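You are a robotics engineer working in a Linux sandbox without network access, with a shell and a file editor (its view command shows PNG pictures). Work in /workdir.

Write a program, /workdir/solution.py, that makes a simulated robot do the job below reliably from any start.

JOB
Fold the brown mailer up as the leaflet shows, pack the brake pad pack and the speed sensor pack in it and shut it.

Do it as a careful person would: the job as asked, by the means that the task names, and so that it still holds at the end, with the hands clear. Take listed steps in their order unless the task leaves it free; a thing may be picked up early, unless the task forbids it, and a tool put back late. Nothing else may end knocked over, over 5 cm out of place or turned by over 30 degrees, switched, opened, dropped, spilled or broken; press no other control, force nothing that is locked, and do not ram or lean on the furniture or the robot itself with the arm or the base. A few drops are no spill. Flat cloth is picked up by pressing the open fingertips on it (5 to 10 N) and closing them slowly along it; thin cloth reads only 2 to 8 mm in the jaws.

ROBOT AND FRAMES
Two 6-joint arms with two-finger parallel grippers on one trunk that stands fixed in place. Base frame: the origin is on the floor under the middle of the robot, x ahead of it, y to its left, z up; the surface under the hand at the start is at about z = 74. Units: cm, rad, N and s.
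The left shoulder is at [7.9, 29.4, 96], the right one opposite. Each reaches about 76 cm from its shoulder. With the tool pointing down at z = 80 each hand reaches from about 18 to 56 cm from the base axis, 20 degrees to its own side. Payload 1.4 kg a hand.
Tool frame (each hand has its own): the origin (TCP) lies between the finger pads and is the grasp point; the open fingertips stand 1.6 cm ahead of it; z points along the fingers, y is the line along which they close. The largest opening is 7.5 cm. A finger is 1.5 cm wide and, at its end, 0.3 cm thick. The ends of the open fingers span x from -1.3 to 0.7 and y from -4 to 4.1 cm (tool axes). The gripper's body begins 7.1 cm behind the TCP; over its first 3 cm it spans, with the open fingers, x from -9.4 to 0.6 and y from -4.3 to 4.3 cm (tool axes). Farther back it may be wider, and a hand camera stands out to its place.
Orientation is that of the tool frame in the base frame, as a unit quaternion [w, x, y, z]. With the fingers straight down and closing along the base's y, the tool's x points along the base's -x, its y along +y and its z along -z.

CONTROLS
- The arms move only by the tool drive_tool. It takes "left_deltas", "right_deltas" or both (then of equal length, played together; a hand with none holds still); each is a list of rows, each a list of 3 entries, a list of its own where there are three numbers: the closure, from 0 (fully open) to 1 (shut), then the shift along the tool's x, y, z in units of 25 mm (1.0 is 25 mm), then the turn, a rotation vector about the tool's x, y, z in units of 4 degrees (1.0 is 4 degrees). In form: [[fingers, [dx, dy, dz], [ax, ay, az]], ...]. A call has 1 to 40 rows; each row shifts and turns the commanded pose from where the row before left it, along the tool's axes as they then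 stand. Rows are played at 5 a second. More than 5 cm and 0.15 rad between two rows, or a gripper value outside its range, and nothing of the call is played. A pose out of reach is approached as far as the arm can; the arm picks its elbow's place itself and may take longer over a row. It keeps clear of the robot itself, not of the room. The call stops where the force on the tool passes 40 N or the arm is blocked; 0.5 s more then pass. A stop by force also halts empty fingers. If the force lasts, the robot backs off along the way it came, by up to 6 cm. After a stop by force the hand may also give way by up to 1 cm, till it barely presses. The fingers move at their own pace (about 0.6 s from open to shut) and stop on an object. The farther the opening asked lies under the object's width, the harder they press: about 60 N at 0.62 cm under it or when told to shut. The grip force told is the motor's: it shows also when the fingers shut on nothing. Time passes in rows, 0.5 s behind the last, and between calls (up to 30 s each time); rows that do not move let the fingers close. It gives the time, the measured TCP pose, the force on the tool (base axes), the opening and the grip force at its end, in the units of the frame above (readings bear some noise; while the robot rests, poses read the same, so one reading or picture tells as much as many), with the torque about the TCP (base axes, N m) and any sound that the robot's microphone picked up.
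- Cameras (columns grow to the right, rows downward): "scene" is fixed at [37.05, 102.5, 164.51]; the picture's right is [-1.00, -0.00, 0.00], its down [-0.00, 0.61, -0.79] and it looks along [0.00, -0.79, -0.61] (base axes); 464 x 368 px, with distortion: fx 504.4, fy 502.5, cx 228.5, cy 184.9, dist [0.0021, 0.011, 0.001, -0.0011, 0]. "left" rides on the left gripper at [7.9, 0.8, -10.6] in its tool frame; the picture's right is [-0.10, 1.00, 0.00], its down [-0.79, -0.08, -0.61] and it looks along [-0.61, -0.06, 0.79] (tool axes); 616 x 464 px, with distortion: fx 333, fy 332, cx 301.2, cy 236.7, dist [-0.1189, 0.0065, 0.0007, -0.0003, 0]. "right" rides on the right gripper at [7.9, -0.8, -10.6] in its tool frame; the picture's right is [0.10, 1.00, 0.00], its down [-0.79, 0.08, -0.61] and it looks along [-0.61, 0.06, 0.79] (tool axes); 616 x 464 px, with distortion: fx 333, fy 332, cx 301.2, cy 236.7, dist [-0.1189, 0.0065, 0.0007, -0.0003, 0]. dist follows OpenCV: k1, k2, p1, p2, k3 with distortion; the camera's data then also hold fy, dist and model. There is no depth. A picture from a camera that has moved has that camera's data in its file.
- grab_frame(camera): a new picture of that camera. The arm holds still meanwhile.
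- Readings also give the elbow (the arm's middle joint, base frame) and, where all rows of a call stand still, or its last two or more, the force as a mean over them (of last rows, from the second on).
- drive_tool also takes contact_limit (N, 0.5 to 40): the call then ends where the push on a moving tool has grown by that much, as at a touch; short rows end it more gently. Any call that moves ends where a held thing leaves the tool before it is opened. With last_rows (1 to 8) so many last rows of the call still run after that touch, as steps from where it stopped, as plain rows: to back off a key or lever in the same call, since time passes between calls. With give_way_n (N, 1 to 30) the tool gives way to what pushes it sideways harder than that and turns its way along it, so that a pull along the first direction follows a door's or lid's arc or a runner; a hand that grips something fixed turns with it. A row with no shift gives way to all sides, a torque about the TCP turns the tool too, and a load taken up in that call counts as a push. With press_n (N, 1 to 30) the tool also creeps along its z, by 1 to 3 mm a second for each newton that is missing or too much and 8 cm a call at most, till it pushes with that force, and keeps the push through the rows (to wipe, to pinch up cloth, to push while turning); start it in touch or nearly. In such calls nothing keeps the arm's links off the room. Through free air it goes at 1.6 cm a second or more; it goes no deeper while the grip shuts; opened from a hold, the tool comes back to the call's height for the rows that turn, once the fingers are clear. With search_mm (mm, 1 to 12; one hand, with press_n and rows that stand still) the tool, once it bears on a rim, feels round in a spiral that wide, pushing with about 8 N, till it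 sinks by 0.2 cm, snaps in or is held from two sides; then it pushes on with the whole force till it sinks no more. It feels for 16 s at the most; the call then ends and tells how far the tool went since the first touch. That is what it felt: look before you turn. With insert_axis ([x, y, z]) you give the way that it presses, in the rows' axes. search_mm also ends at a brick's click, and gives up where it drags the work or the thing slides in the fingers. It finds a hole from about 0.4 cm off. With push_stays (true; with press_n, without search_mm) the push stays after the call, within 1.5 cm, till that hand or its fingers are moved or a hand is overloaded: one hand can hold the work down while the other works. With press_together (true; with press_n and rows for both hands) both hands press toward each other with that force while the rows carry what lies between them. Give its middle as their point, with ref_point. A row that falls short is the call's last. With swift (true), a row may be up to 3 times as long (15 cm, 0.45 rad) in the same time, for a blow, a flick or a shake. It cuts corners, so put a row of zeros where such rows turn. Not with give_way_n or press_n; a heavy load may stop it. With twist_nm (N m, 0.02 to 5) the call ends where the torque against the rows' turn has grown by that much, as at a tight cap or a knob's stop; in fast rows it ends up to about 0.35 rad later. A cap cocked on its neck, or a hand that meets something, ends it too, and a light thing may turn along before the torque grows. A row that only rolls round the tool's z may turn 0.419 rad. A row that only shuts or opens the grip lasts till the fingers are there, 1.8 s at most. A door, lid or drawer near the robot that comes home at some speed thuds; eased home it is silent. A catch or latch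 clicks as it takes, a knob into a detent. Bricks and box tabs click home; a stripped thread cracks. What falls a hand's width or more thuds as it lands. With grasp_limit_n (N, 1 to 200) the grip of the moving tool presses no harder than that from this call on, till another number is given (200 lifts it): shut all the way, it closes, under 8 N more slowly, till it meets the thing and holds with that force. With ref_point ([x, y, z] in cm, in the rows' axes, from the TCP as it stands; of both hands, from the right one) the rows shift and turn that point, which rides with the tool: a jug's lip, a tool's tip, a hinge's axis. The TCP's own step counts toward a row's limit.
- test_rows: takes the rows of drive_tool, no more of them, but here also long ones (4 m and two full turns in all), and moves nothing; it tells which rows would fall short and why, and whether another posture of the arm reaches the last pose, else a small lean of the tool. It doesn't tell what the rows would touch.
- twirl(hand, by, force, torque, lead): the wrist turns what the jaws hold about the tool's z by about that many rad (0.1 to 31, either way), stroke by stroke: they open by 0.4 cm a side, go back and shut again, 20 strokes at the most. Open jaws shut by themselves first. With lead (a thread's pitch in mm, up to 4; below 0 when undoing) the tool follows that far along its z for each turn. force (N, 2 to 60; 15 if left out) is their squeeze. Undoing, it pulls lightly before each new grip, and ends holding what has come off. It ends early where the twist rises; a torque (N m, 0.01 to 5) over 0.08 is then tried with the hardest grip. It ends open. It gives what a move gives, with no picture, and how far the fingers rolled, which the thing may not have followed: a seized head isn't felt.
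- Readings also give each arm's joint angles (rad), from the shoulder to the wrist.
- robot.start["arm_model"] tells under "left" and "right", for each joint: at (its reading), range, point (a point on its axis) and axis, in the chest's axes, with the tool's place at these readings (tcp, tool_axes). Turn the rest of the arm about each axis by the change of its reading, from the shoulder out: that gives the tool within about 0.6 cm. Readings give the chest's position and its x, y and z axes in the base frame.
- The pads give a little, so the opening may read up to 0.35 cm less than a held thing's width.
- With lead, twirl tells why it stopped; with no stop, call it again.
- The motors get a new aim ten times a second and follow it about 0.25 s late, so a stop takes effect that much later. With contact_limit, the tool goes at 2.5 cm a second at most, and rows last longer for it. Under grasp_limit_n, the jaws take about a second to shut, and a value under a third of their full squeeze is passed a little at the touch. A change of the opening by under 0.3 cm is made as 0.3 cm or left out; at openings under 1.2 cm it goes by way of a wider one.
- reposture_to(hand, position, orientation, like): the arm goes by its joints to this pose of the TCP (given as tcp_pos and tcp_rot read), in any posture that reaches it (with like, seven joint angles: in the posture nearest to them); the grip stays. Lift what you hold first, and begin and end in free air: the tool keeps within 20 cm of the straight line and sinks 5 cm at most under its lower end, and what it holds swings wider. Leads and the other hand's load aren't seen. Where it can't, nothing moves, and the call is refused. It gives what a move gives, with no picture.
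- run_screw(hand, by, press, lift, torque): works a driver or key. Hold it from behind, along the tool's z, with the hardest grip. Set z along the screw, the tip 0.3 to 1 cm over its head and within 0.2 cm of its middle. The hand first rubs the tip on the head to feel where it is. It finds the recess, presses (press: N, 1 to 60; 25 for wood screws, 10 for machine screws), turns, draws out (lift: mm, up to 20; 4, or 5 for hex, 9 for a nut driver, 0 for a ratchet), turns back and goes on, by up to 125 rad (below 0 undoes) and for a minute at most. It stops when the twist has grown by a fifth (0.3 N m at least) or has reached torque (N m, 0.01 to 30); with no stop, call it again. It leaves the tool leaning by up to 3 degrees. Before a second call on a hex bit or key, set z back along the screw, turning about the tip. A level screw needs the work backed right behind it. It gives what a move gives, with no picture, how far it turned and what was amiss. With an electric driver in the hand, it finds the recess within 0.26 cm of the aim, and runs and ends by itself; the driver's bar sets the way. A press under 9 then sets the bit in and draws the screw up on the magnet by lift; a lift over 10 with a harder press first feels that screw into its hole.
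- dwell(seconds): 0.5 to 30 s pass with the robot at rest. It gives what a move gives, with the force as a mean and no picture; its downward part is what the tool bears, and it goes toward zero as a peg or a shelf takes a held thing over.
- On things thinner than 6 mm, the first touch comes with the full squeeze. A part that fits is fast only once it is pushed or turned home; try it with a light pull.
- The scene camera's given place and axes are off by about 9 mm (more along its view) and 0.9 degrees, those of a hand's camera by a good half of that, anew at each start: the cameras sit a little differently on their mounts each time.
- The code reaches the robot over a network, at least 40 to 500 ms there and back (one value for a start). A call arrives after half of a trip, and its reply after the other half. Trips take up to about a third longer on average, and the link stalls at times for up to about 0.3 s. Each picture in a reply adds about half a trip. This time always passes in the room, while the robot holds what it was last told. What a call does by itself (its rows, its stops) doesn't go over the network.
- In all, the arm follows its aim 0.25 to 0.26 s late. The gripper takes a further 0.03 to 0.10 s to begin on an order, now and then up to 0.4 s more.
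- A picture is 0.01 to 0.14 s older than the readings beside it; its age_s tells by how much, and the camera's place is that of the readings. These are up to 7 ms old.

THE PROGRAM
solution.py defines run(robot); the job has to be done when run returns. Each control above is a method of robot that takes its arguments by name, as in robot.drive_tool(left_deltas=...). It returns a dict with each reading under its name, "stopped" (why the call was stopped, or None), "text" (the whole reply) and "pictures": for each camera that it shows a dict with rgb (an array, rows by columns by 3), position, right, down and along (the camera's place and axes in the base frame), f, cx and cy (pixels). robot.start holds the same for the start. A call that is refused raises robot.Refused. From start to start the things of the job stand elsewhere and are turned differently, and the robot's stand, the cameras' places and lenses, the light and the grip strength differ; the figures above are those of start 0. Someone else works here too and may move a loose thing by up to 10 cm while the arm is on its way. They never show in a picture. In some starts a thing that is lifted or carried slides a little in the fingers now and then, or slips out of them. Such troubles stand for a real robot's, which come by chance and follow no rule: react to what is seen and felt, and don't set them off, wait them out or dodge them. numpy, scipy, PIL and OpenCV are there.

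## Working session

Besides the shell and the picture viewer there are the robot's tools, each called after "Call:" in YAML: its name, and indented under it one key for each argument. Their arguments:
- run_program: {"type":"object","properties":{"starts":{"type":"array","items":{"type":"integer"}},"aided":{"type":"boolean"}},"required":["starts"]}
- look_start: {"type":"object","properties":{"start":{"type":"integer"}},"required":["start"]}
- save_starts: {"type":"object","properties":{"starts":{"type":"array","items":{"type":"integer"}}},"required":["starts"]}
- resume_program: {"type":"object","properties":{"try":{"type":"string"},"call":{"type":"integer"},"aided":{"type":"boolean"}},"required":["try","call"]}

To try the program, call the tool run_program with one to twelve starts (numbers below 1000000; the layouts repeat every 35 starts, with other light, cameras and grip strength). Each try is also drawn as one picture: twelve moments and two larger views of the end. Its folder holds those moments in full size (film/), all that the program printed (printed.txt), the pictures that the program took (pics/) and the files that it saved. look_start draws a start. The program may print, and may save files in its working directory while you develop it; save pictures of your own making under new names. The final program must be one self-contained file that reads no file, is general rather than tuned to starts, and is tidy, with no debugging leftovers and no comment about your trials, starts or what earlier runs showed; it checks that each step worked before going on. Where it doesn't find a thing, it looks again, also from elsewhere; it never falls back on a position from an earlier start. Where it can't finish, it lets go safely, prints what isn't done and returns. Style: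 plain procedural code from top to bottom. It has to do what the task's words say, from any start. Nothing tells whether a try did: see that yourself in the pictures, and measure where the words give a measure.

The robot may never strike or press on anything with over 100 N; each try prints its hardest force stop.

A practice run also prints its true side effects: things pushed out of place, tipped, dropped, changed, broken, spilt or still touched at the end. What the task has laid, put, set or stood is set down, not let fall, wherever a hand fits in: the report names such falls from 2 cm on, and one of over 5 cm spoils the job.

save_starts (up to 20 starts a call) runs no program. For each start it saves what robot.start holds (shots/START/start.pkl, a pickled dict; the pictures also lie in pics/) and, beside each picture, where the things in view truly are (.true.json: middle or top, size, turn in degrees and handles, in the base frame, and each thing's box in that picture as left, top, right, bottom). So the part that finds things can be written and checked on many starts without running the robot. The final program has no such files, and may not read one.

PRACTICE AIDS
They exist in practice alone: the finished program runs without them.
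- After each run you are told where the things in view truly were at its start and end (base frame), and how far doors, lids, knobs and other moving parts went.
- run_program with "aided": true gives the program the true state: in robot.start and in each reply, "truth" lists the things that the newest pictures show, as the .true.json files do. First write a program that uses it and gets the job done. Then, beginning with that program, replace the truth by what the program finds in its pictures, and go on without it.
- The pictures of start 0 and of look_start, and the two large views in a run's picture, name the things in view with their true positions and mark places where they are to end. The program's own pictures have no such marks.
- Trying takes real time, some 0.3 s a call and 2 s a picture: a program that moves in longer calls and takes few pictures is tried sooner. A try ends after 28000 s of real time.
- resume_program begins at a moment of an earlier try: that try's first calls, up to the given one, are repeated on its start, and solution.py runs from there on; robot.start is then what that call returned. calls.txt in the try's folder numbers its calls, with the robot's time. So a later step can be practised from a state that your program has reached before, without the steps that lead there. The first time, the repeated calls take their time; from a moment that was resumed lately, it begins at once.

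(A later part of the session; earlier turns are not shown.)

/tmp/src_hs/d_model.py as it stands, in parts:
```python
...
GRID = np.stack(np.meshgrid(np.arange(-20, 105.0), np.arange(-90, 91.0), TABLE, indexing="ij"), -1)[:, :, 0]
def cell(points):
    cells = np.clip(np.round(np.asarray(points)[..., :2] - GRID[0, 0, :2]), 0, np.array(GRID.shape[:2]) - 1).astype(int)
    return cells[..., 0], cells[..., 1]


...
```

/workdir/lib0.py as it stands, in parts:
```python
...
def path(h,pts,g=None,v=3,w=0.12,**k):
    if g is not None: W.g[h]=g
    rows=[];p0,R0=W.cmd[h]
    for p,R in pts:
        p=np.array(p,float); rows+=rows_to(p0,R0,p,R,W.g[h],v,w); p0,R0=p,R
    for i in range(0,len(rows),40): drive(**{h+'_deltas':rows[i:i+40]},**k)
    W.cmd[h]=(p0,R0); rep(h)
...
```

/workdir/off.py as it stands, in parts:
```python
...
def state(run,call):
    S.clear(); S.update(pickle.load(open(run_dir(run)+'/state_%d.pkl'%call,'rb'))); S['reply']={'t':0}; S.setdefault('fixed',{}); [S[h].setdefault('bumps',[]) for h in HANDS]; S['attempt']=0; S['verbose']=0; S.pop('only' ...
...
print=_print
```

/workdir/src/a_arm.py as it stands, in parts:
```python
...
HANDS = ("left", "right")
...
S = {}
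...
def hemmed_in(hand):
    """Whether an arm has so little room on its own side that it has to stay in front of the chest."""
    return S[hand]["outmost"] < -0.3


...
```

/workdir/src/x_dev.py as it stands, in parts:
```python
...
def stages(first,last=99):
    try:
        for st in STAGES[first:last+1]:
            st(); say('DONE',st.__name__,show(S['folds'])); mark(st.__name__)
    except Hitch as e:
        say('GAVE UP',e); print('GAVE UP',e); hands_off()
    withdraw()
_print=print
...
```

```bash
cd /workdir && grep -n "def " src/e_plan.py && sed -n '/^def rate/,$p' src/e_plan.py && cat off.py && grep -E "places|home|plan|!|MARK" runs/159_start57/log.txt | cut -c1-150 | head -70
```

```text
14:def to_room(point):
19:def to_mailer(points, box=None):
24:def pokes(toward, spread, tilts, best, step=30):
34:def straddles(across, pitches, best=0.0):
42:def clearance(centres, radii, at):
68:def gap_to_chest(points):
72:def gap_to_body(hand, q):
80:def gap_between(a, a_radii, b, b_radii):
86:def rate(hand, way, options, keep):
114:def grips(inward, pitches, best=0.0):
120:def shifted(options, shifts):
125:def holding_way(way):
129:def holds(spots, tilts=(0, 15, 28, 40, 50)):
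134:def standing(hand, q=None):
141:def gap_to_other(plan):
146:def best_plan(way, options, other_way=None, other_options=None, hands=HANDS):
165:def homes_round(steps, reach):
173:def choose(way, options, other_way=None, other_options=None, hands=HANDS):
192:def in_room(plan, way):
201:def free_route(hand, end, opening):
233:def travel(hand, goal):
254:def reaches(hand, goal):
263:def get_to(hand, goal):
def rate(hand, way, options, keep):
    """The best of the options (axes, cost, shift) for a hand to go a way: (score, axes, shift, balls at each stop)."""
    axes, costs = np.array([o[0] for o in options]), np.array([o[1] for o in options])
    shifts = np.array([o[2] if len(o) > 2 else np.zeros(3) for o in options])
    costs = costs + 0.25 * (S["attempt"] > 0) * np.random.default_rng(S["attempt"]).random(len(costs))
    poses, score = [], np.ones(len(options))
    for s in way:
        origin, B = box_frame(s.get("box", S["box"]))
        R = B @ s["R"] @ axes
        p = origin + (s["tip"] + shifts @ s["R"].T) @ B.T - TIP * R[..., 2]
        poses.append((p, R))
        q, room = joints_for(hand, p, R)
        room = np.minimum(room, 1.5 * room_outside(hand, q))
        aim = q + effort(hand, q, (s["force"].reshape(2, 3) @ B.T).ravel())
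        lead = np.linalg.norm(forward(hand, aim)[0] - p, axis=1)
        score = np.min([score, (room - 0.01) / 0.15, (14 - lead) / 1.5, (gap_to_body(hand, np.stack([q, aim])).min(0) - 1) / 2.5], 0)
    alive, balls = np.nonzero(score > 0)[0], []
    if not len(alive):
        return []
    for s, (p, R) in zip(way, poses):
        balls.append(arm_balls(hand, inverse(hand, p[alive], R[alive])[0], s["opening"]))
        score[alive] = np.minimum(score[alive], clearance(*balls[-1], s))
    centres = np.stack([b[0] for b in balls], 1).astype(np.float32)
    order = [k for k in np.argsort(costs[alive] - score[alive])[:keep] if score[alive[k]] > 0]
    return [dict(hand=hand, score=score[alive[k]], cost=costs[alive[k]], axes=axes[alive[k]], shift=shifts[alive[k]], balls=centres[k],
                 radii=balls[0][1]) for k in order]


def grips(inward, pitches, best=0.0):
    """Tool axes, in a flat panel's frame, that take it by its faces; with what each costs."""
    z = np.r_[inward, 0.0]
    return [(turn("z", p) @ frame(z, flip * np.cross(UP, z)), abs(p - best) / 150) for p in pitches for flip in (1, -1)]


def shifted(options, shifts):
    """Each of the options at each of some shifts (x, y, z, cost)."""
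    return [(R, cost + shift[3], np.array(shift[:3], float)) for R, cost in options for shift in shifts]


def holding_way(way):
    return [stop([0, 0, 0.3], force=-20 * UP, folds=s.get("folds", {}), touch=s.get("under", ("base", "outer+", "outer-"))) for s in way]


def holds(spots, tilts=(0, 15, 28, 40, 50)):
    """Ways to press a closed hand on any of some spots (x, y, z, cost)."""
    return shifted([(R, np.arccos(-R[2, 2]) / 4) for R, _ in pokes([1, 0], range(0, 360, 30), tilts, 0)[::2]], spots)


def standing(hand, q=None):
    """An arm where it is, or at a posture, in the form of a rated option."""
    q = S[hand]["q"] if q is None else q
    centres, radii = arm_balls(hand, q + deflection(q, S[hand]["errors"]), S[hand]["opening"])
    return dict(hand=hand, score=1.0, cost=0.0, balls=centres[None], radii=radii)


def gap_to_other(plan):
    """How far a hand is, at the first stop of its plan, from the other arm where that is now."""
    return gap_between(plan["balls"][0], plan["radii"], standing(OTHER[plan["hand"]])["balls"][0], plan["radii"])


def best_plan(way, options, other_way=None, other_options=None, hands=HANDS):
    """Which hand goes a way and how, and how the other goes its own (without one, it stays where it is); or None."""
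    best, plan = -9.0, None
    for hand in hands:
        firsts = rate(hand, way, options, 40)
        seconds = rate(OTHER[hand], other_way, other_options, 250) if firsts and other_way else [standing(OTHER[hand])]
        count = min(len(way), len(other_way or way))
        for first in firsts if seconds else []:
            if first["score"] - first["cost"] <= best:
                break
            apart = gap_between(first["balls"][:count], first["radii"], np.array([s["balls"][:count] for s in seconds]), first["radii"]).min(1)
            score = np.minimum(np.minimum([s["score"] for s in seconds], (apart - 2.5) / 3.5), first["score"])
            total = np.where(score > 0, score - first["cost"] - [s["cost"] for s in seconds], -9)
            if total.max() > best:
                k = total.argmax()
                best, plan = total[k], dict(first, score=score[k], other=seconds[k])
    return plan


def homes_round(steps, reach):
    """Other poses on a grid about the box's home, the nearest first, that are on the table and off other things."""
    shifts = steps * (np.array(list(np.ndindex(*[2 * n + 1 for n in reach]))) - reach)
    margin = min(8, S["inside"][cell(S["home"])])
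    return [home for home in S["home"] + shifts[np.argsort(np.linalg.norm(shifts * [1.2, 1, 0.3], axis=1))] if not near_to(home, 1.0)
            and 32 < home[0] < 51 and S["inside"][cell(home)] >= margin and gap_to_things(corners_of(home, S["folds"])).min() > 1.5]


def choose(way, options, other_way=None, other_options=None, hands=HANDS):
    """The best plan; where there is none, or at first a poor one, a pose with a better one becomes the box's home."""
    plan, kept = best_plan(way, options, other_way, other_options, hands), S["home"]
    best = plan["score"] + 0.1 if plan else 0.0
    if not plan or plan["score"] < 0.2 and S["attempt"] < 2:
        for steps, reach, enough in (([2, 3, 8], (1, 2, 1), 0.5), ([3.5, 4, 11], (3, 5, 6), 0.3), ([1.5, 2, 4], (1, 1, 1), 0.6)):
            for home in homes_round(steps, reach):
                there = [stops and [dict(s, box=home) for s in stops] for stops in (way, other_way)]
                other = best < enough and best_plan(there[0], options, there[1], other_options, hands)
                if other and other["score"] > best + 0.05:
                    S["home"], best = home, other["score"]
        dev_note("home", S["home"], best)
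    if not plan or S["home"] is not kept:
        S["cramped"] = True
        raise Hitch("the hands need more room for this")
    dev_plan(plan)
    return plan


def in_room(plan, way):
    """A way in the mailer's frame, as the chosen hand goes it."""
    stops = []
    for s in way:
        origin, B = box_frame(s.get("box", S["box"]))
        stops.append(dict(s, tip=origin + B @ (s["tip"] + s["R"] @ plan["shift"]), R=B @ s["R"] @ plan["axes"], force=(s["force"].reshape(2, 3) @ B.T).ravel()))
    return stops


def free_route(hand, end, opening):
    """The corners of a route by the joints to a posture, over or round whatever is in the way."""
    arm, other, side = S[hand], S[OTHER[hand]], SIDE[hand]
    ends, obstacle = np.array([arm["q"], end]), arm_balls(OTHER[hand], other["q"], other["opening"])
    outmost = arm["outmost"] - 0.27 if hemmed_in(hand) else max(*side * ends[:, 0], min(0.45, arm["outmost"]))
    chance, least, t = np.random.default_rng(0), np.inf, np.linspace(0, 1, 12)[:, None]
    for attempt in range(400):
        noise = chance.normal(0, [0.3, 0.15, 0.15, 0.2, 0.2, 0.3], (2, 6))
        if attempt < 80:
            vias, widest = ends + [0, -0.12 * min(attempt, 3 + attempt % 3), 0, 0, 0, 0] + noise * (attempt > 5), outmost
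        else:
            vias, widest = best[1:3] + noise * chance.random((2, 1)) ** 2, np.maximum(outmost, side * ends[:, 0])
        vias[:, 0] = side * np.minimum(side * vias[:, 0], widest)
        corners = np.r_[ends[:1], within_limits(vias, 0.06), ends[1:]]
        path = np.concatenate([a + (b - a) * t for a, b in zip(corners[:-1], corners[1:])])
        centres, radii = arm_balls(hand, path + deflection(arm["q"], arm["errors"]), opening)
        clear = np.min([clearance(centres, radii + arm["load"] * TIPS, {}) / 2.5, gap_between(centres, radii, *obstacle) / 5,
                        gap_to_body(hand, path) / 2.5, room_outside(hand, path) / 0.04], 0)
        tips = forward(hand, path)[0]
        needed = np.minimum(min(clear[0], 1) + np.linalg.norm(tips - tips[0], axis=1) / 8 - 0.15,
                            min(clear[-1], 1) + np.linalg.norm(tips - tips[-1], axis=1) / 8 - 0.15)
        lack = np.linalg.norm(np.maximum(np.minimum(needed, 1) - clear, 0))
        cost = lack + 0.1 * np.linalg.norm(np.diff(corners, axis=0), axis=1).sum()
        if not lack or cost < least:
            best, least = corners, cost
            dev_lack(lack)
        if not lack:
            break
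    dev_travel(hand, attempt)
    return best


def travel(hand, goal):
    """Goes to a stop through free air. An arm that is held up goes back the way it came."""
    arm = S[hand]
    start, end = arm["q"], within_limits(joints_for(hand, goal["tip"] - TIP * goal["R"][:, 2], goal["R"])[0])
    corners, route, bumps = free_route(hand, end, max(arm["asked"], goal["opening"])), [], len(arm["bumps"])
    for a, b in zip(corners[:-1], corners[1:]):
        rows = int(np.ceil(max(np.linalg.norm(forward(hand, a)[0] - forward(hand, b)[0]) / 3.5, np.abs(a - b).max() / 0.125)))
        route += [(a + (b - a) * k / rows, arm["asked"], np.zeros(6)) for k in range(1, rows + 1)]
    route.append((end, goal["opening"], np.zeros(6)))
    if not play({hand: against_friction(hand, route)}) and np.abs(end - arm["q"]).max() > 0.1 or len(arm["bumps"]) > bumps:
        gone = int(np.argmin([np.abs(q - arm["q"]).max() for q, _, _ in route]))
        play({hand: against_friction(hand, route[:gone][::-1] + [(start, *route[0][1:])])})
        raise Hitch("the %s arm was stopped on its way" % hand)
    # In free air, what the joints miss tells how far the motors' aim has strayed from where it is thought to be.
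    miss = end - arm["q"] + BACKLASH * arm["lag"]
    dev_miss(hand, goal, miss)
    arm["aim"] = arm["aim"] - np.clip(0.8 * miss - 0.5 * np.clip(miss, -0.012, 0.012), -0.06, 0.06) * (not arm["load"])
    if goal["exact"]:
        settle(hand, goal)


def reaches(hand, goal):
    """Goes to a stop that can be done without. Says whether it got there."""
    try:
        travel(hand, goal)
    except Hitch:
        return False
    return True


def get_to(hand, goal):
    """Goes to a stop, if need be by other routes."""
    if not any(reaches(hand, goal) for _ in range(4)):
        travel(hand, goal)
import glob
exec(compile(''.join(open(f).read() for f in sorted(glob.glob('/workdir/src/[a-w]_*.py'))+['/workdir/src/x_dev.py']),'all','exec'))
def play(aims,**o):
    for h,s in aims.items():
        a=S[h]; a['aim'],a['asked']=s[-1]; a['opening']=a['asked']; a['q']=S[h].get('last',a['aim']); a['lag']=np.zeros(6)
    S['reply']['t']+=.2*max(len(s) for s in aims.values())+.7
    return True
_af=against_friction
def against_friction(hand,route):
    S[hand]['last']=route[-1][0]; return _af(hand,route)
def settle(*a,**k): pass
def wait(s): pass
def mark(*a): pass
def look(hand): return {'hand':hand}
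def developed(v): return v
def track(*a,**k): return True
def sight_pack(*a,**k): return {'miss':9}
def note_pack(name,views):
    S['packs'][name]=dict(S['true'][name]); return True
_cp=carry_pack
def carry_pack(name,plan,half,goal,height):
    for h in HANDS: S[h]['squeeze']=50
    _cp(name,plan,half,goal,height)
    S['true'][name].update(at=to_room([goal[0],goal[1],goal[3]]),yaw=goal[2]+S['box'][2]); say('carried',name[:5],S['true'][name]['at'])
_pp=draw_nearer
def draw_nearer(name):
    p=S['true'][name]; _pp(name); h='left' if p['at'][1]>0 else 'right'; t=np.array([36,22*SIDE[h],TABLE])-p['at']; p['at']=p['at']+t*min(1,11/np.linalg.norm(t)); say('pulled',name[:5],p['at'])
_go=go
def go(plan,way):
    _go(plan,way)
    if way and way[-1]['opening']<1.1 and way[-1]['opening']>.8: S['clicks']=1
def layout(n):
    import json
    class R: start=pickle.load(open('/workdir/shots/%d/start.pkl'%n,'rb'))
    set_up(R); S['reply']=dict(S['reply']); S['robot']=Fake(); T={}
    for f in glob.glob('/workdir/shots/%d/pics/*.true.json'%n):
        d=json.load(open(f))
        for t in (d if isinstance(d,list) else d.get('things',[])): T[t['name']]=t
    S['true']={k:dict(at=np.r_[T[k]['centre'][:2],TABLE],yaw=T[k]['yaw'],size=PACKS[k]) for k in PACKS}
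    S['packs']=copy.deepcopy(S['true']); S['box']=np.r_[T['brown mailer']['centre'][:2],T['brown mailer']['yaw']]
    m=glob.glob('/workdir/maps/%d.pkl'%n)
    if m: S['inside'],S['apart']=pickle.load(open(m[0],'rb'))
    else: S['inside']=GRID[...,0]-22
def survey(): pass
def state(run,call):
    S.clear(); S.update(pickle.load(open(run_dir(run)+'/state_%d.pkl'%call,'rb'))); S['reply']={'t':0}; S.setdefault('fixed',{}); [S[h].setdefault('bumps',[]) for h in HANDS]; S['attempt']=0; S['verbose']=0; S.pop('only',0); S.pop('cam',0); S['robot']=Fake(); S['true']=copy.deepcopy(S['packs'])
_choose=choose
def choose(way,options,*a,**k):
    try: return _choose(way,options,*a,**k)
    except Hitch:
        if S.get('why',1):
            for h in HANDS: print(' why',h,'each',[len(rate(h,[s],options,999)) for s in way],'cum',[len(rate(h,way[:i+1],options,999)) for i in range(len(way))],'other',len(rate(OTHER[h],a[0],a[1],999)) if a and a[0] else '')
        raise
class Fake:
    n=0; start={'t':0}
    def grab_frame(s,**k): return {}
def resume(robot,run,call): state(run,call); S['robot']=Fake()
def peek(*a,**k): return S['box'],S['folds']
def rep(*a,**k): pass
class Planned(Exception): pass
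def score_of(f,n=1):
    """scores of the first n plans that f makes"""
    global dev_plan
    import copy
    got=[]; old=dev_plan; keep=copy.deepcopy({k:v for k,v in S.items() if k!='robot'}); S['why']=0
    def dev_plan(p):
        got.append(p)
        if len(got)>=n: raise Planned
    try: f()
    except (Planned,Hitch): pass
    dev_plan=old; S.pop('hold',None); S.update(keep)
    return got
def explain(hand,way,options,top=2):
    """per stop: joint room, body gap, card clearance (and which) for the best options"""
    res=[]
    for o in options:
        row=[]
        for s in in_room(dict(axes=o[0],shift=o[2] if len(o)>2 else np.zeros(3)),way):
            q,room=inverse(hand,s['tip']-TIP*s['R'][:,2],s['R'])
            row.append((q,(room-.03)/.15,(gap_to_body(hand,q)-.8-np.linalg.norm(s['force'])/8)/2.5,s))
        if min(min(r[1],r[2]) for r in row)<-1.5: continue
        cl=[clearance(*arm_balls(hand,r[0],r[3]['opening']),r[3]) for r in row]
        res.append((min(min(r[1],r[2],c) for r,c in zip(row,cl)),o,row,cl))
    for sc,o,row,cl in sorted(res,key=lambda r:-r[0])[:top]:
        out=[]
        for k,(r,c) in enumerate(zip(row,cl)):
            if min(r[1],r[2],c)<max(sc+.3,.5):
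                if c<min(r[1],r[2]):
                    C,rad=arm_balls(hand,r[0],r[3]['opening']); at=r[3]; worst=(9,)
                    for n in list(PANELS):
                        if n in at.get('grip',()) or n in at.get('touch',()) or n in at.get('clasp',()): continue
                        g=dict(gaps_to_card(to_mailer(C,at.get('box')),dict(S['folds'],**at.get('folds',{}))))[n]-rad
                        if n in SWAYING: g=g-at.get('sway',.1)*np.maximum(C[:,2]-77,0)
                        g=g/np.where(np.arange(len(rad))<FINGERS,.5,1.3); i=g.argmin()
                        worst=min(worst,(g[i],n,'fing' if i<FINGERS else 'body' if i<FINGERS+14 else 'cam' if i<FINGERS+17 else 'arm'))
                    out.append('%d:%.1f %s'%(k,c,'/'.join(worst[1:]) if worst[0]<c+.05 else 'touched/table'))
                else: out.append('%d:%s%.1f'%(k,'joint' if r[1]<r[2] else 'chest',min(r[1],r[2]))+(' q%s'%r[0][3:].round(1) if r[1]<r[2] else ''))
        print(' %s %.2f %s |'%(hand,sc,ang(o[0])),'; '.join(out))
def why(f,top=2):
    global choose
    old=choose
    def choose(way,options,ow=None,oo=None,hands=HANDS):
        for h in hands: explain(h,way,options,top)
        if ow:
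            print(' other:')
            for h in hands: explain(OTHER[h],ow,oo,1)
        raise Planned
    try: f()
    except Planned: pass
    choose=old
print=_print
t36 places [ 50.  -14.   15.9] [ 48.   -7.  -94.2]
t49 plan right 0.79 [0. 0. 0.] tilt50 az60 
t70 MARK set the brake pad pack aside call 39
t70 plan right 1.00 [0. 0. 0.] tilt35 az60 
t92 MARK set the brake pad pack aside call 48
t92 plan right 1.00 [ 0. -1.  0.] tilt10 az-90 
t130 MARK set the brake pad pack aside call 70
t130 plan left 0.54 [-11.   8.   0.] tilt28 az-30 | [ 5. -8.  0.] tilt15 az0
t191 MARK turn the blank call 88
t280 MARK lay_out call 113
t280 plan right 1.00 [0. 0. 0.] tilt90 az60 | [-3.   9.2  0. ] tilt40 az-120
t392 MARK raise the front and back walls call 165
t392 plan right 1.00 [0. 0. 0.] tilt90 az80 
t423 MARK bring the box home call 182
t423 plan right 1.00 [-4.  0.  0.] tilt90 az90 
t461 MARK bring the box home call 201
t461 plan left 1.00 [0. 0. 0.] tilt35 az90 | [12.   3.5  0. ] tilt28 az180
t521 MARK stand the front wall up call 227
t521 plan left 1.00 [0. 0. 0.] tilt35 az70 | [12.   3.5  0. ] tilt28 az180
t589 MARK stand the front wall up call 260
t589 MARK fold_front_and_back call 260
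t589 home [  48.    -7.  -102.2] 0.7177589961460659
t589 ! fold the back ear: the hands need more room for this
t589 MARK fold the back ear call 262
t589 plan right 1.00 [0. 0. 0.] tilt90 az90 
t626 MARK bring the box home call 279
t626 plan right 0.71 [0. 0. 0.] tilt55 az140 | [-6.  0.  0.] tilt90 az70
t736 MARK fold the back ear call 311
t736 plan right 1.00 [0. 0. 0.] tilt90 az90 
t771 MARK bring the box home call 329
t771 plan right 0.49 [0. 0. 0.] tilt55 az140 | [-6.  0.  0.] tilt90 az70
t886 MARK fold the back ear call 364
t886 plan right 1.00 [0. 0. 0.] tilt90 az90 
t916 MARK bring the box home call 378
t916 plan right 0.99 [0. 0. 0.] tilt55 az150 | [-6.  0.  0.] tilt90 az70
t960 MARK fold the back ear call 394
t960 plan right 1.00 [0. 0. 0.] tilt45 az180 | [-6.  0.  0.] tilt90 az70
t994 MARK fold the front ear call 405
t994 plan right 1.00 [0. 0. 0.] tilt90 az90 
t1026 MARK bring the box home call 420
t1026 plan right 1.00 [0. 0. 0.] tilt35 az-170 | [-6.  0.  0.] tilt90 az70
t1060 MARK fold the front ear call 432
t1073 home [ 48.   -7.  -80.2] 1.0
t1073 ! fold the back ear: the hands need more room for this
t1073 MARK fold the back ear call 437
t1073 plan right 1.00 [0. 0. 0.] tilt90 az90 
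t1116 MARK bring the box home call 456
t1116 plan left 1.00 [0. 0. 0.] tilt55 az30 | [3. 0. 0.] tilt90 az130
t1160 MARK fold the back ear call 473
t1160 plan left 1.00 [0. 0. 0.] tilt35 az0 | [3. 0. 0.] tilt90 az130
t1197 MARK fold the front ear call 485
t1197 MARK fold_ears call 485
t1197 plan left 1.00 [0. 0. 0.] tilt0 az0 | [6. 0. 0.] tilt90 az110
t1251 MARK raise a side wall call 510
t1266 plan right 1.00 [0. 0. 0.] tilt20 az90 | [-6.  0.  0.] tilt90 az80
t1318 MARK raise a side wall call 538
t1331 plan right 0.97 [0.  0.5 0. ] tilt40 az90 | [0. 0. 0.] tilt90 az-40
t1429 MARK lock a side wall call 598
t1429 plan left 0.92 [0.  0.5 0. ] tilt40 az90 | [0.  0.5 0. ] tilt40 az90
t1549 MARK lock a side wall call 665
t1549 MARK fold_sides call 665
t1549 plan right 0.49 [ 0. -1.  0.] tilt32 az90 
t1599 MARK pack the brake pad pack call 691
t1599 plan right 0.90 [ 0. -1.  0.] tilt18 az-90 
t1609 ! pack the speed sensor pack: the pack has moved
t1620 MARK pack the speed sensor pack call 699
t1620 plan right 0.68 [ 0. -1.  0.] tilt35 az-90 
t1651 MARK pack the speed sensor pack call 719
t1651 plan right 1.00 [ 0. -1.  0.] tilt10 az-90 
t1682 MARK pack the speed sensor pack call 740
```

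View /workdir/runs/174_start2017/film.png

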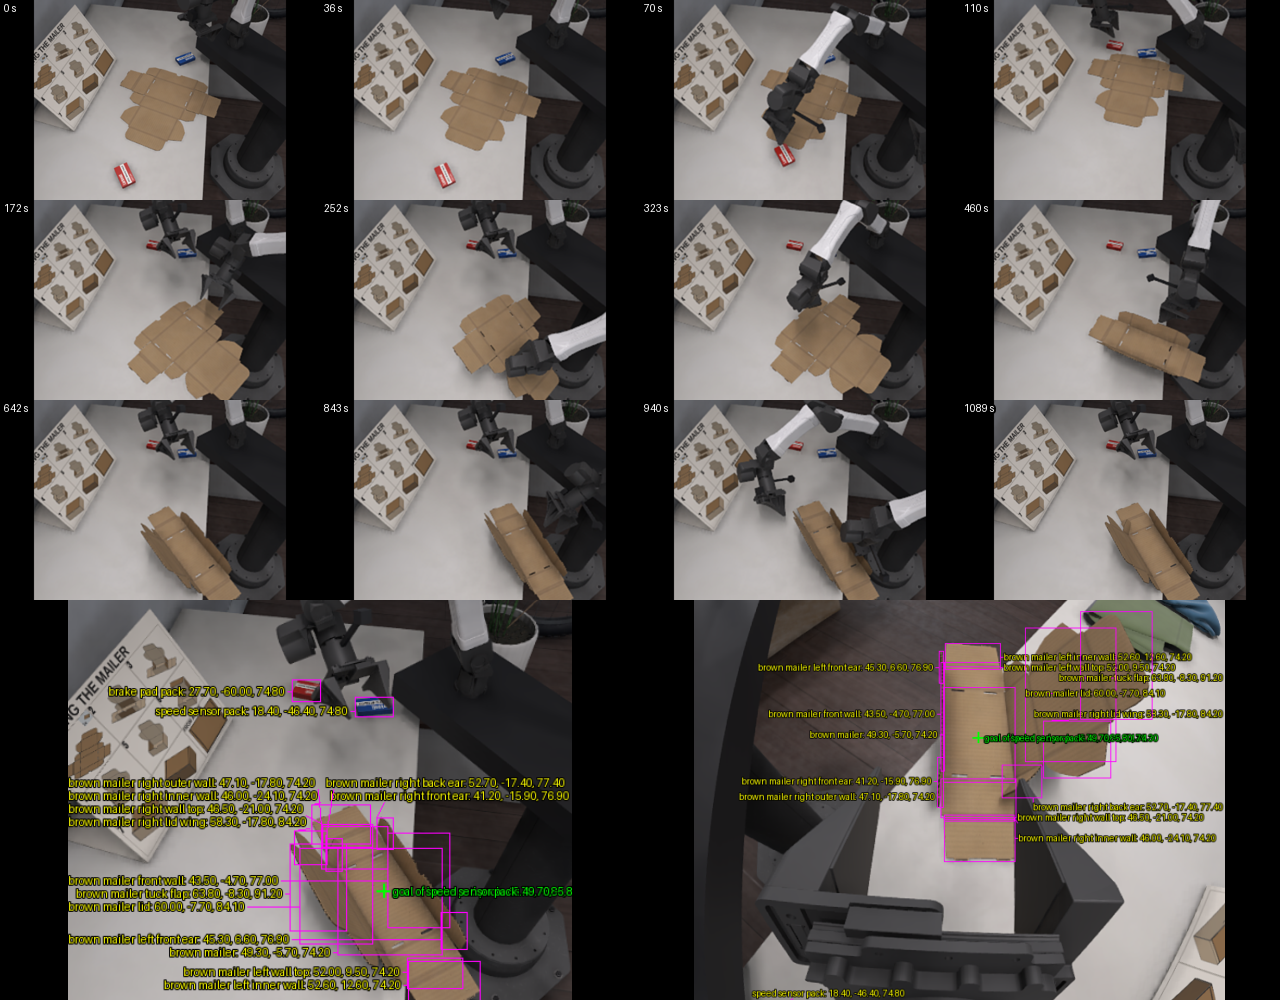

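```bash
cd /workdir && cat > t_home.py <<'EOF'
exec(open('/workdir/off.py').read())
state('159_start57',260)
xs=np.arange(36,53,2); ys=np.arange(-24,5,2)
print('x\\y',ys)
for x in xs: print(x,np.array([S['inside'][cell(np.array([x,y],float))] for y in ys]).round(0), np.array([S['apart'][cell(np.array([x,y],float))] for y in ys]).min().round())
print(S['home'],S['box'],{h:S[h]['outmost'] for h in HANDS})
import glob
def home_for(margin,div):
    places = GRID[(GRID[..., 0] > 37) & (GRID[..., 0] < 52) & (np.abs(GRID[..., 1]) < 25)][:, :2]
    inside, apart = S["inside"][cell(places)], S["apart"][cell(places)]
    middle = 20 * (int(hemmed_in("right")) - hemmed_in("left"))
    cost = np.abs(places[:, 0] - 41.5) / 2 + (places[:, 1] - middle) ** 2 / 25 + np.maximum(margin - inside, 0) ** 2 / div + np.maximum(17 - apart, 0) / 2
    k=cost.argmin(); return places[k],round(float(inside[k]),1)
seen={}
for d in sorted(glob.glob('/workdir/runs/1[4-7]*_start*')):
    n=int(d.split('start')[1])%35
    st=sorted(glob.glob(d+'/state_*.pkl'),key=lambda f:int(f.split('_')[-1][:-4]))
    if st and os.path.exists(d+'/log.txt') and 'places' in open(d+'/log.txt').read(): seen[n]=(d.split('/')[-1],int(st[0].split('_')[-1][:-4]))
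for n,(r,c) in sorted(seen.items()):
    state(r,c)
    print(n,r,home_for(12,6),home_for(10,6),home_for(10,3),home_for(9,3))
EOF
sed -i '1i import os' t_home.py; python3 t_home.py
```

```text
x\y [-24 -22 -20 -18 -16 -14 -12 -10  -8  -6  -4  -2   0   2   4]
36 [13. 12. 11.  9.  8.  6.  4.  3.  1. -1. -2. -4. -5. -6. -8.] 36.0
38 [15. 13. 12. 10.  9.  7.  6.  4.  3.  1. -1. -2. -4. -5. -6.] 35.0
40 [16. 15. 13. 11. 10.  8.  7.  6.  4.  3.  1. -1. -2. -4. -5.] 34.0
42 [17. 16. 14. 13. 11. 10.  8.  7.  6.  4.  3.  1. -1. -2. -4.] 33.0
44 [19. 17. 15. 14. 13. 11. 10.  8.  7.  6.  4.  3.  1. -1. -3.] 32.0
46 [20. 18. 17. 15. 14. 13. 11. 10.  8.  7.  6.  4.  2.  1. -1.] 30.0
48 [21. 20. 18. 17. 15. 14. 13. 11. 10.  8.  7.  5.  4.  2.  1.] 29.0
50 [22. 21. 20. 18. 17. 15. 14. 13. 11.  9.  8.  6.  5.  4.  2.] 28.0
52 [24. 22. 21. 20. 18. 17. 15. 14. 12. 11.  9.  8.  6.  5.  4.] 27.0
[ 48.   -7.  -94.2] [ 48.1  -7.4 -95.7] {'left': 2.0, 'right': 2.0}
0 166_start70 (array([41.,  0.]), 22.0) (array([41.,  0.]), 22.0) (array([41.,  0.]), 22.0) (array([41.,  0.]), 22.0)
1 166_start71 (array([41.,  0.]), 12.0) (array([41.,  0.]), 12.0) (array([41.,  0.]), 12.0) (array([41.,  0.]), 12.0)
2 171_start72 (array([41.,  0.]), 17.0) (array([41.,  0.]), 17.0) (array([41.,  0.]), 17.0) (array([41.,  0.]), 17.0)
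3 171_start73 (array([41.,  0.]), 27.0) (array([41.,  0.]), 27.0) (array([41.,  0.]), 27.0) (array([41.,  0.]), 27.0)
4 171_start74 (array([44., -6.]), 9.8) (array([42., -5.]), 7.8) (array([43., -6.]), 9.2) (array([42., -5.]), 7.8)
5 171_start75 (array([41.,  0.]), 18.0) (array([41.,  0.]), 18.0) (array([41.,  0.]), 18.0) (array([41.,  0.]), 18.0)
6 163_start76 (array([41.,  0.]), 12.0) (array([41.,  0.]), 12.0) (array([41.,  0.]), 12.0) (array([41.,  0.]), 12.0)
7 171_start77 (array([42., -6.]), 9.8) (array([42., -4.]), 8.4) (array([42., -5.]), 9.2) (array([42., -4.]), 8.4)
8 166_start78 (array([45.,  0.]), 11.0) (array([43.,  0.]), 9.0) (array([43.,  0.]), 9.0) (array([42.,  0.]), 8.0)
9 171_start79 (array([41.,  0.]), 22.0) (array([41.,  0.]), 22.0) (array([41.,  0.]), 22.0) (array([41.,  0.]), 22.0)
10 171_start80 (array([41.,  0.]), 22.0) (array([41.,  0.]), 22.0) (array([41.,  0.]), 22.0) (array([41.,  0.]), 22.0)
11 171_start81 (array([41.,  0.]), 17.0) (array([41.,  0.]), 17.0) (array([41.,  0.]), 17.0) (array([41.,  0.]), 17.0)
12 172_start82 (array([41.,  0.]), 22.0) (array([41.,  0.]), 22.0) (array([41.,  0.]), 22.0) (array([41.,  0.]), 22.0)
13 166_start118 (array([41., 20.]), 24.0) (array([41., 20.]), 24.0) (array([41., 20.]), 24.0) (array([41., 20.]), 24.0)
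14 172_start84 (array([41.,  0.]), 12.0) (array([41.,  0.]), 12.0) (array([41.,  0.]), 12.0) (array([41.,  0.]), 12.0)
15 172_start85 (array([43., -6.]), 9.8) (array([42., -5.]), 8.4) (array([42., -6.]), 9.2) (array([42., -5.]), 8.4)
16 172_start86 (array([41.,  0.]), 23.0) (array([41.,  0.]), 23.0) (array([41.,  0.]), 23.0) (array([41.,  0.]), 23.0)
17 172_start87 (array([41.,  0.]), 22.0) (array([41.,  0.]), 22.0) (array([41.,  0.]), 22.0) (array([41.,  0.]), 22.0)
18 172_start88 (array([41.,  0.]), 23.0) (array([41.,  0.]), 23.0) (array([41.,  0.]), 23.0) (array([41.,  0.]), 23.0)
19 159_start54 (array([41.,  0.]), 23.0) (array([41.,  0.]), 23.0) (array([41.,  0.]), 23.0) (array([41.,  0.]), 23.0)
20 159_start55 (array([41.,  0.]), 16.0) (array([41.,  0.]), 16.0) (array([41.,  0.]), 16.0) (array([41.,  0.]), 16.0)
21 159_start56 (array([41.,  0.]), 22.0) (array([41.,  0.]), 22.0) (array([41.,  0.]), 22.0) (array([41.,  0.]), 22.0)
22 159_start57 (array([48., -7.]), 9.2) (array([47., -6.]), 7.8) (array([48., -7.]), 9.2) (array([47., -6.]), 7.8)
23 159_start58 (array([42., -6.]), 10.6) (array([42., -4.]), 9.2) (array([42., -4.]), 9.2) (array([42., -3.]), 8.4)
24 163_start59 (array([41.,  0.]), 13.0) (array([41.,  0.]), 13.0) (array([41.,  0.]), 13.0) (array([41.,  0.]), 13.0)
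25 163_start60 (array([41.,  0.]), 23.0) (array([41.,  0.]), 23.0) (array([41.,  0.]), 23.0) (array([41.,  0.]), 23.0)
26 172_start201 (array([41., 20.]), 19.0) (array([41., 20.]), 19.0) (array([41., 20.]), 19.0) (array([41., 20.]), 19.0)
27 163_start62 (array([44., -6.]), 9.8) (array([42., -5.]), 7.8) (array([43., -6.]), 9.2) (array([42., -5.]), 7.8)
28 163_start63 (array([41.,  0.]), 14.0) (array([41.,  0.]), 14.0) (array([41.,  0.]), 14.0) (array([41.,  0.]), 14.0)
29 166_start64 (array([41.,  0.]), 22.0) (array([41.,  0.]), 22.0) (array([41.,  0.]), 22.0) (array([41.,  0.]), 22.0)
30 166_start65 (array([41.,  0.]), 22.0) (array([41.,  0.]), 22.0) (array([41.,  0.]), 22.0) (array([41.,  0.]), 22.0)
31 163_start66 (array([41.,  0.]), 17.6) (array([41.,  0.]), 17.6) (array([41.,  0.]), 17.6) (array([41.,  0.]), 17.6)
32 166_start67 (array([41.,  0.]), 17.0) (array([41.,  0.]), 17.0) (array([41.,  0.]), 17.0) (array([41.,  0.]), 17.0)
33 172_start243 (array([41., 20.]), 18.0) (array([41., 20.]), 18.0) (array([41., 20.]), 18.0) (array([41., 20.]), 18.0)
34 166_start69 (array([41.,  0.]), 23.0) (array([41.,  0.]), 23.0) (array([41.,  0.]), 23.0) (array([41.,  0.]), 23.0)
```

```bash
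cd /workdir && nproc && cat > t_home2.py <<'EOF'
import sys,os
exec(open('/workdir/off.py').read())
state('159_start57',260)
h=np.array(eval(sys.argv[1]),float)
S['home']=h.copy(); S['box']=h.copy()
out=[]
def say(*a):
    s=' '.join(str(x) for x in a)
    if s.startswith(('plan','home','DONE','GAVE')): out.append(s.replace('plan ','').split('[')[0]+(s.split(']')[1].split('|')[0] if s.startswith('plan') else s[4:40] if s.startswith('home') else '') if not s.startswith('DONE') else '\n  '+s.split()[1]+'\n')
S['why']=0
def print(*a): out.append('!!'+' '.join(map(str,a)))
try: stages(2)
except Exception as e: out.append('EXC %r'%e)
_print(h,';'.join(out))
EOF
for h in "[45,-11,-96.6]" "[44,-13,-97.8]" "[42,-15,-99]" "[44,-11,-96.6]"; do (OMP_NUM_THREADS=1 timeout 280 python3 t_home2.py "$h" > "o_$h.txt" 2>&1 &) ; done; sleep 100; cat o_\[*
```

```text
2
[ 42. -15. -99.] right 0.72  tilt55 az140 ;right 0.96  tilt35 az170 ;home  [ 40. -15. -99.] 0.7073069487891759;!!fold the back ear: the hands need more room for this;right 1.00  tilt90 az90 ;left 0.71  tilt55 az40 ;left 1.00  tilt35 az20 ;
  fold_ears
;left 1.00  tilt0 az0 ;right 1.00  tilt0 az0 ;right 0.75  tilt35 az90 ;left 0.80  tilt40 az90 ;
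  fold_sides
;right 0.67  tilt30 az90 ;right 0.93  tilt18 az-90 ;right 0.89  tilt30 az90 ;
  pack_both
;right 0.70  tilt90 az-130 ;right 1.00  tilt0 az0 ;left 0.56  tilt90 az-5 ;right 0.99  tilt90 az-145 ;
  fold_lid
;right 0.42  tilt0 az0 ;EXC KeyError('p')
[ 44.  -11.  -96.6] right 0.72  tilt55 az140 ;right 1.00  tilt45 az180 ;home  [ 44.  -11.  -88.6] 0.7073069487891;!!fold the back ear: the hands need more room for this;right 1.00  tilt90 az90 ;left 0.71  tilt55 az40 ;left 1.00  tilt35 az10 ;
  fold_ears
;left 1.00  tilt0 az0 ;right 1.00  tilt10 az90 ;right 1.00  tilt40 az90 ;left 0.95  tilt40 az90 ;
  fold_sides
;right 0.67  tilt30 az90 ;right 0.93  tilt18 az-90 ;right 0.89  tilt30 az90 ;
  pack_both
;right 0.60  tilt90 az-130 ;right 1.00  tilt0 az0 ;left 0.60  tilt90 az-5 ;right 0.24  tilt90 az-130 ;
  fold_lid
;right 0.42  tilt0 az0 ;EXC KeyError('p')
[ 44.  -13.  -97.8] right 0.72  tilt55 az140 ;right 1.00  tilt35 az180 ;home  [ 44.  -13.  -89.8] 0.7073069487891;!!fold the back ear: the hands need more room for this;right 1.00  tilt90 az90 ;left 0.71  tilt55 az40 ;left 1.00  tilt35 az10 ;
  fold_ears
;left 1.00  tilt0 az0 ;right 1.00  tilt10 az90 ;right 0.97  tilt40 az90 ;left 0.99  tilt40 az90 ;
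  fold_sides
;right 0.67  tilt30 az90 ;right 0.93  tilt18 az-90 ;right 0.89  tilt30 az90 ;
  pack_both
;right 0.50  tilt90 az-130 ;right 1.00  tilt0 az0 ;left 0.60  tilt90 az-5 ;home  [ 44.  -13.  -97.8] 0.9903598556188;!!fold a wing: the hands need more room for this;right 1.00  tilt90 az80 ;right 0.99  tilt90 az-145 ;
  fold_lid
;right 0.33  tilt0 az0 ;EXC KeyError('p')
[ 45.  -11.  -96.6] right 0.72  tilt55 az140 ;right 1.00  tilt45 az180 ;home  [ 45.  -11.  -88.6] 0.7073069487891;!!fold the back ear: the hands need more room for this;right 1.00  tilt90 az90 ;left 0.71  tilt55 az40 ;left 1.00  tilt35 az10 ;
  fold_ears
;left 1.00  tilt0 az0 ;right 1.00  tilt10 az90 ;right 0.97  tilt40 az90 ;left 0.98  tilt40 az90 ;
  fold_sides
;right 0.67  tilt30 az90 ;right 0.93  tilt18 az-90 ;right 0.89  tilt30 az90 ;
  pack_both
;right 0.39  tilt90 az-130 ;right 1.00  tilt0 az0 ;left 0.60  tilt90 az-5 ;home  [ 45.  -11.  -96.6] 0.9505304502765;!!fold a wing: the hands need more room for this;right 1.00  tilt90 az80 ;right 0.93  tilt90 az-145 ;
  fold_lid
;right 0.37  tilt10 az180 ;EXC KeyError('p')
```

```bash
cd /workdir && rm o_\[*; for d in runs/159_* runs/163_* runs/166_* runs/17[12]_*; do awk -v d=${d#runs/} '/MARK fold_front_and_back/{on=1} /DONE fold_front_and_back/{b=$0; sub(/.*back=/,"",b); sub(/ .*/,"",b)} on&&/plan/&&/\|/&&!p{p=$3" "$4" "$8" "$9} on&&/MARK fold the back ear/{n++} on&&/need more room/{m++} /MARK fold the front ear/&&on{print d,"back",b,p,"tries",n,"room",m+0; exit}' $d/log.txt; done | column -c 200; awk '/MARK fold_front_and_back/{on=1} on{print} /MARK fold the front ear/&&on{exit}' runs/159_start57/log.txt | cut -c1-170
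```

```text
t589 MARK fold_front_and_back call 260
t589 home [  48.    -7.  -102.2] 0.7177589961460659
t589 ! fold the back ear: the hands need more room for this
t589  obs262 lr 0.92  [ 48.   -7.4 -95.6] err[-0.3  0.2  0.6] be+=1/1 
t589 MARK fold the back ear call 262
t589 plan right 1.00 [0. 0. 0.] tilt90 az90 
t602  obs265 lr 0.88  [ 48.1  -7.4 -95.3] err[-0.2  0.2  0.9]  
t626  obs279 lr 0.93  [  47.9   -7.  -102.7] err[-0.3  0.2  0.7]  
t626 MARK bring the box home call 279
t626 plan right 0.71 [0. 0. 0.] tilt55 az140 | [-6.  0.  0.] tilt90 az70
t636  obs282 lr 0.93  [  47.7   -6.9 -102.9] err[-0.4  0.2  0.4]  
t649  obs287 r 0.64  [  47.2   -6.9 -103.7] err[-0.7  0.1 -1.1] front=88/93 back=66/63 
t665  obs291 r 0.49 LOST [  47.2   -6.9 -103.7] err[ 2.9 -3.6 -3.5] front=88/115 be+=90/-6 base=0/-14 
t736  obs311 lllrrr 0.93  [  44.7   -3.  -102.9] err[-0.2  0.2  0.3] front=85/86 back=66/65 be+=-4/-6 
t736 MARK fold the back ear call 311
t736 plan right 1.00 [0. 0. 0.] tilt90 az90 
t746  obs314 lr 0.84  [  44.7   -3.1 -102.5] err[-0.2  0.1  0.7]  
t771  obs329 lr 0.94  [  48.    -6.7 -101.8] err[-0.4  0.1  0.5]  
t771 MARK bring the box home call 329
t771 plan right 0.49 [0. 0. 0.] tilt55 az140 | [-6.  0.  0.] tilt90 az70
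t781  obs332 lr 0.92  [  47.9   -6.6 -102.1] err[-0.4  0.1  0.2]  
t797  obs340 r 0.68  [  47.3   -6.7 -102.7] err[-0.7 -0.  -1.3] front=88/93 back=69/65 
t814  obs344 r 0.41 LOST [  47.3   -6.7 -102.7] err[ 2.3 -1.9 -3. ] front=88/109 be+=90/42 base=0/-8 
t886  obs364 lllrrr 0.94  [  45.3   -5.  -100.5] err[-0.2  0.1  0.2] front=85/86 back=65/64 be+=42/42 inner+=4/-0 
t886 MARK fold the back ear call 364
t886 plan right 1.00 [0. 0. 0.] tilt90 az90 
t896  obs367 lr 0.84  [  45.2   -4.9 -100.4] err[-0.4  0.2  0.3]  
t916  obs378 lr 0.91  [  47.9   -7.  -101.5] err[-0.4  0.2  0.5]  
t916 MARK bring the box home call 378
t916 plan right 0.99 [0. 0. 0.] tilt55 az150 | [-6.  0.  0.] tilt90 az70
t927  obs381 lr 0.92  [  47.8   -7.  -101.7] err[-0.5  0.2  0.3]  
t944  obs390 r 0.66  [  47.3   -6.8 -102.4] err[-0.6  0.2 -1.6] front=88/92 
t960  obs394 r 0.64  [  47.2   -6.9 -101. ] err[-0.5  0.  -0. ] front=89/94 back=57/52 be+=94/84 
t960 MARK fold the back ear call 394
t960 plan right 1.00 [0. 0. 0.] tilt45 az180 | [-6.  0.  0.] tilt90 az70
t966  obs396 r 0.76  [ 46.8  -6.7 -99.8] err[-0.9  0.3  1.5] front=90/94 back=57/52 be+=93/84 
t980  obs400 r 0.71  [ 47.1  -5.4 -99.4] err[-1.   0.2  0.6] front=90/94 back=57/54 fe+=74/70 be+=94/84 outer+=0/-6 
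t994  obs405 lr 0.93  [ 47.2  -5.4 -98.5] err[-0.6  0.1  0.4] fe+=39/40 
t994 MARK fold the front ear call 405bash: column: command not found
```

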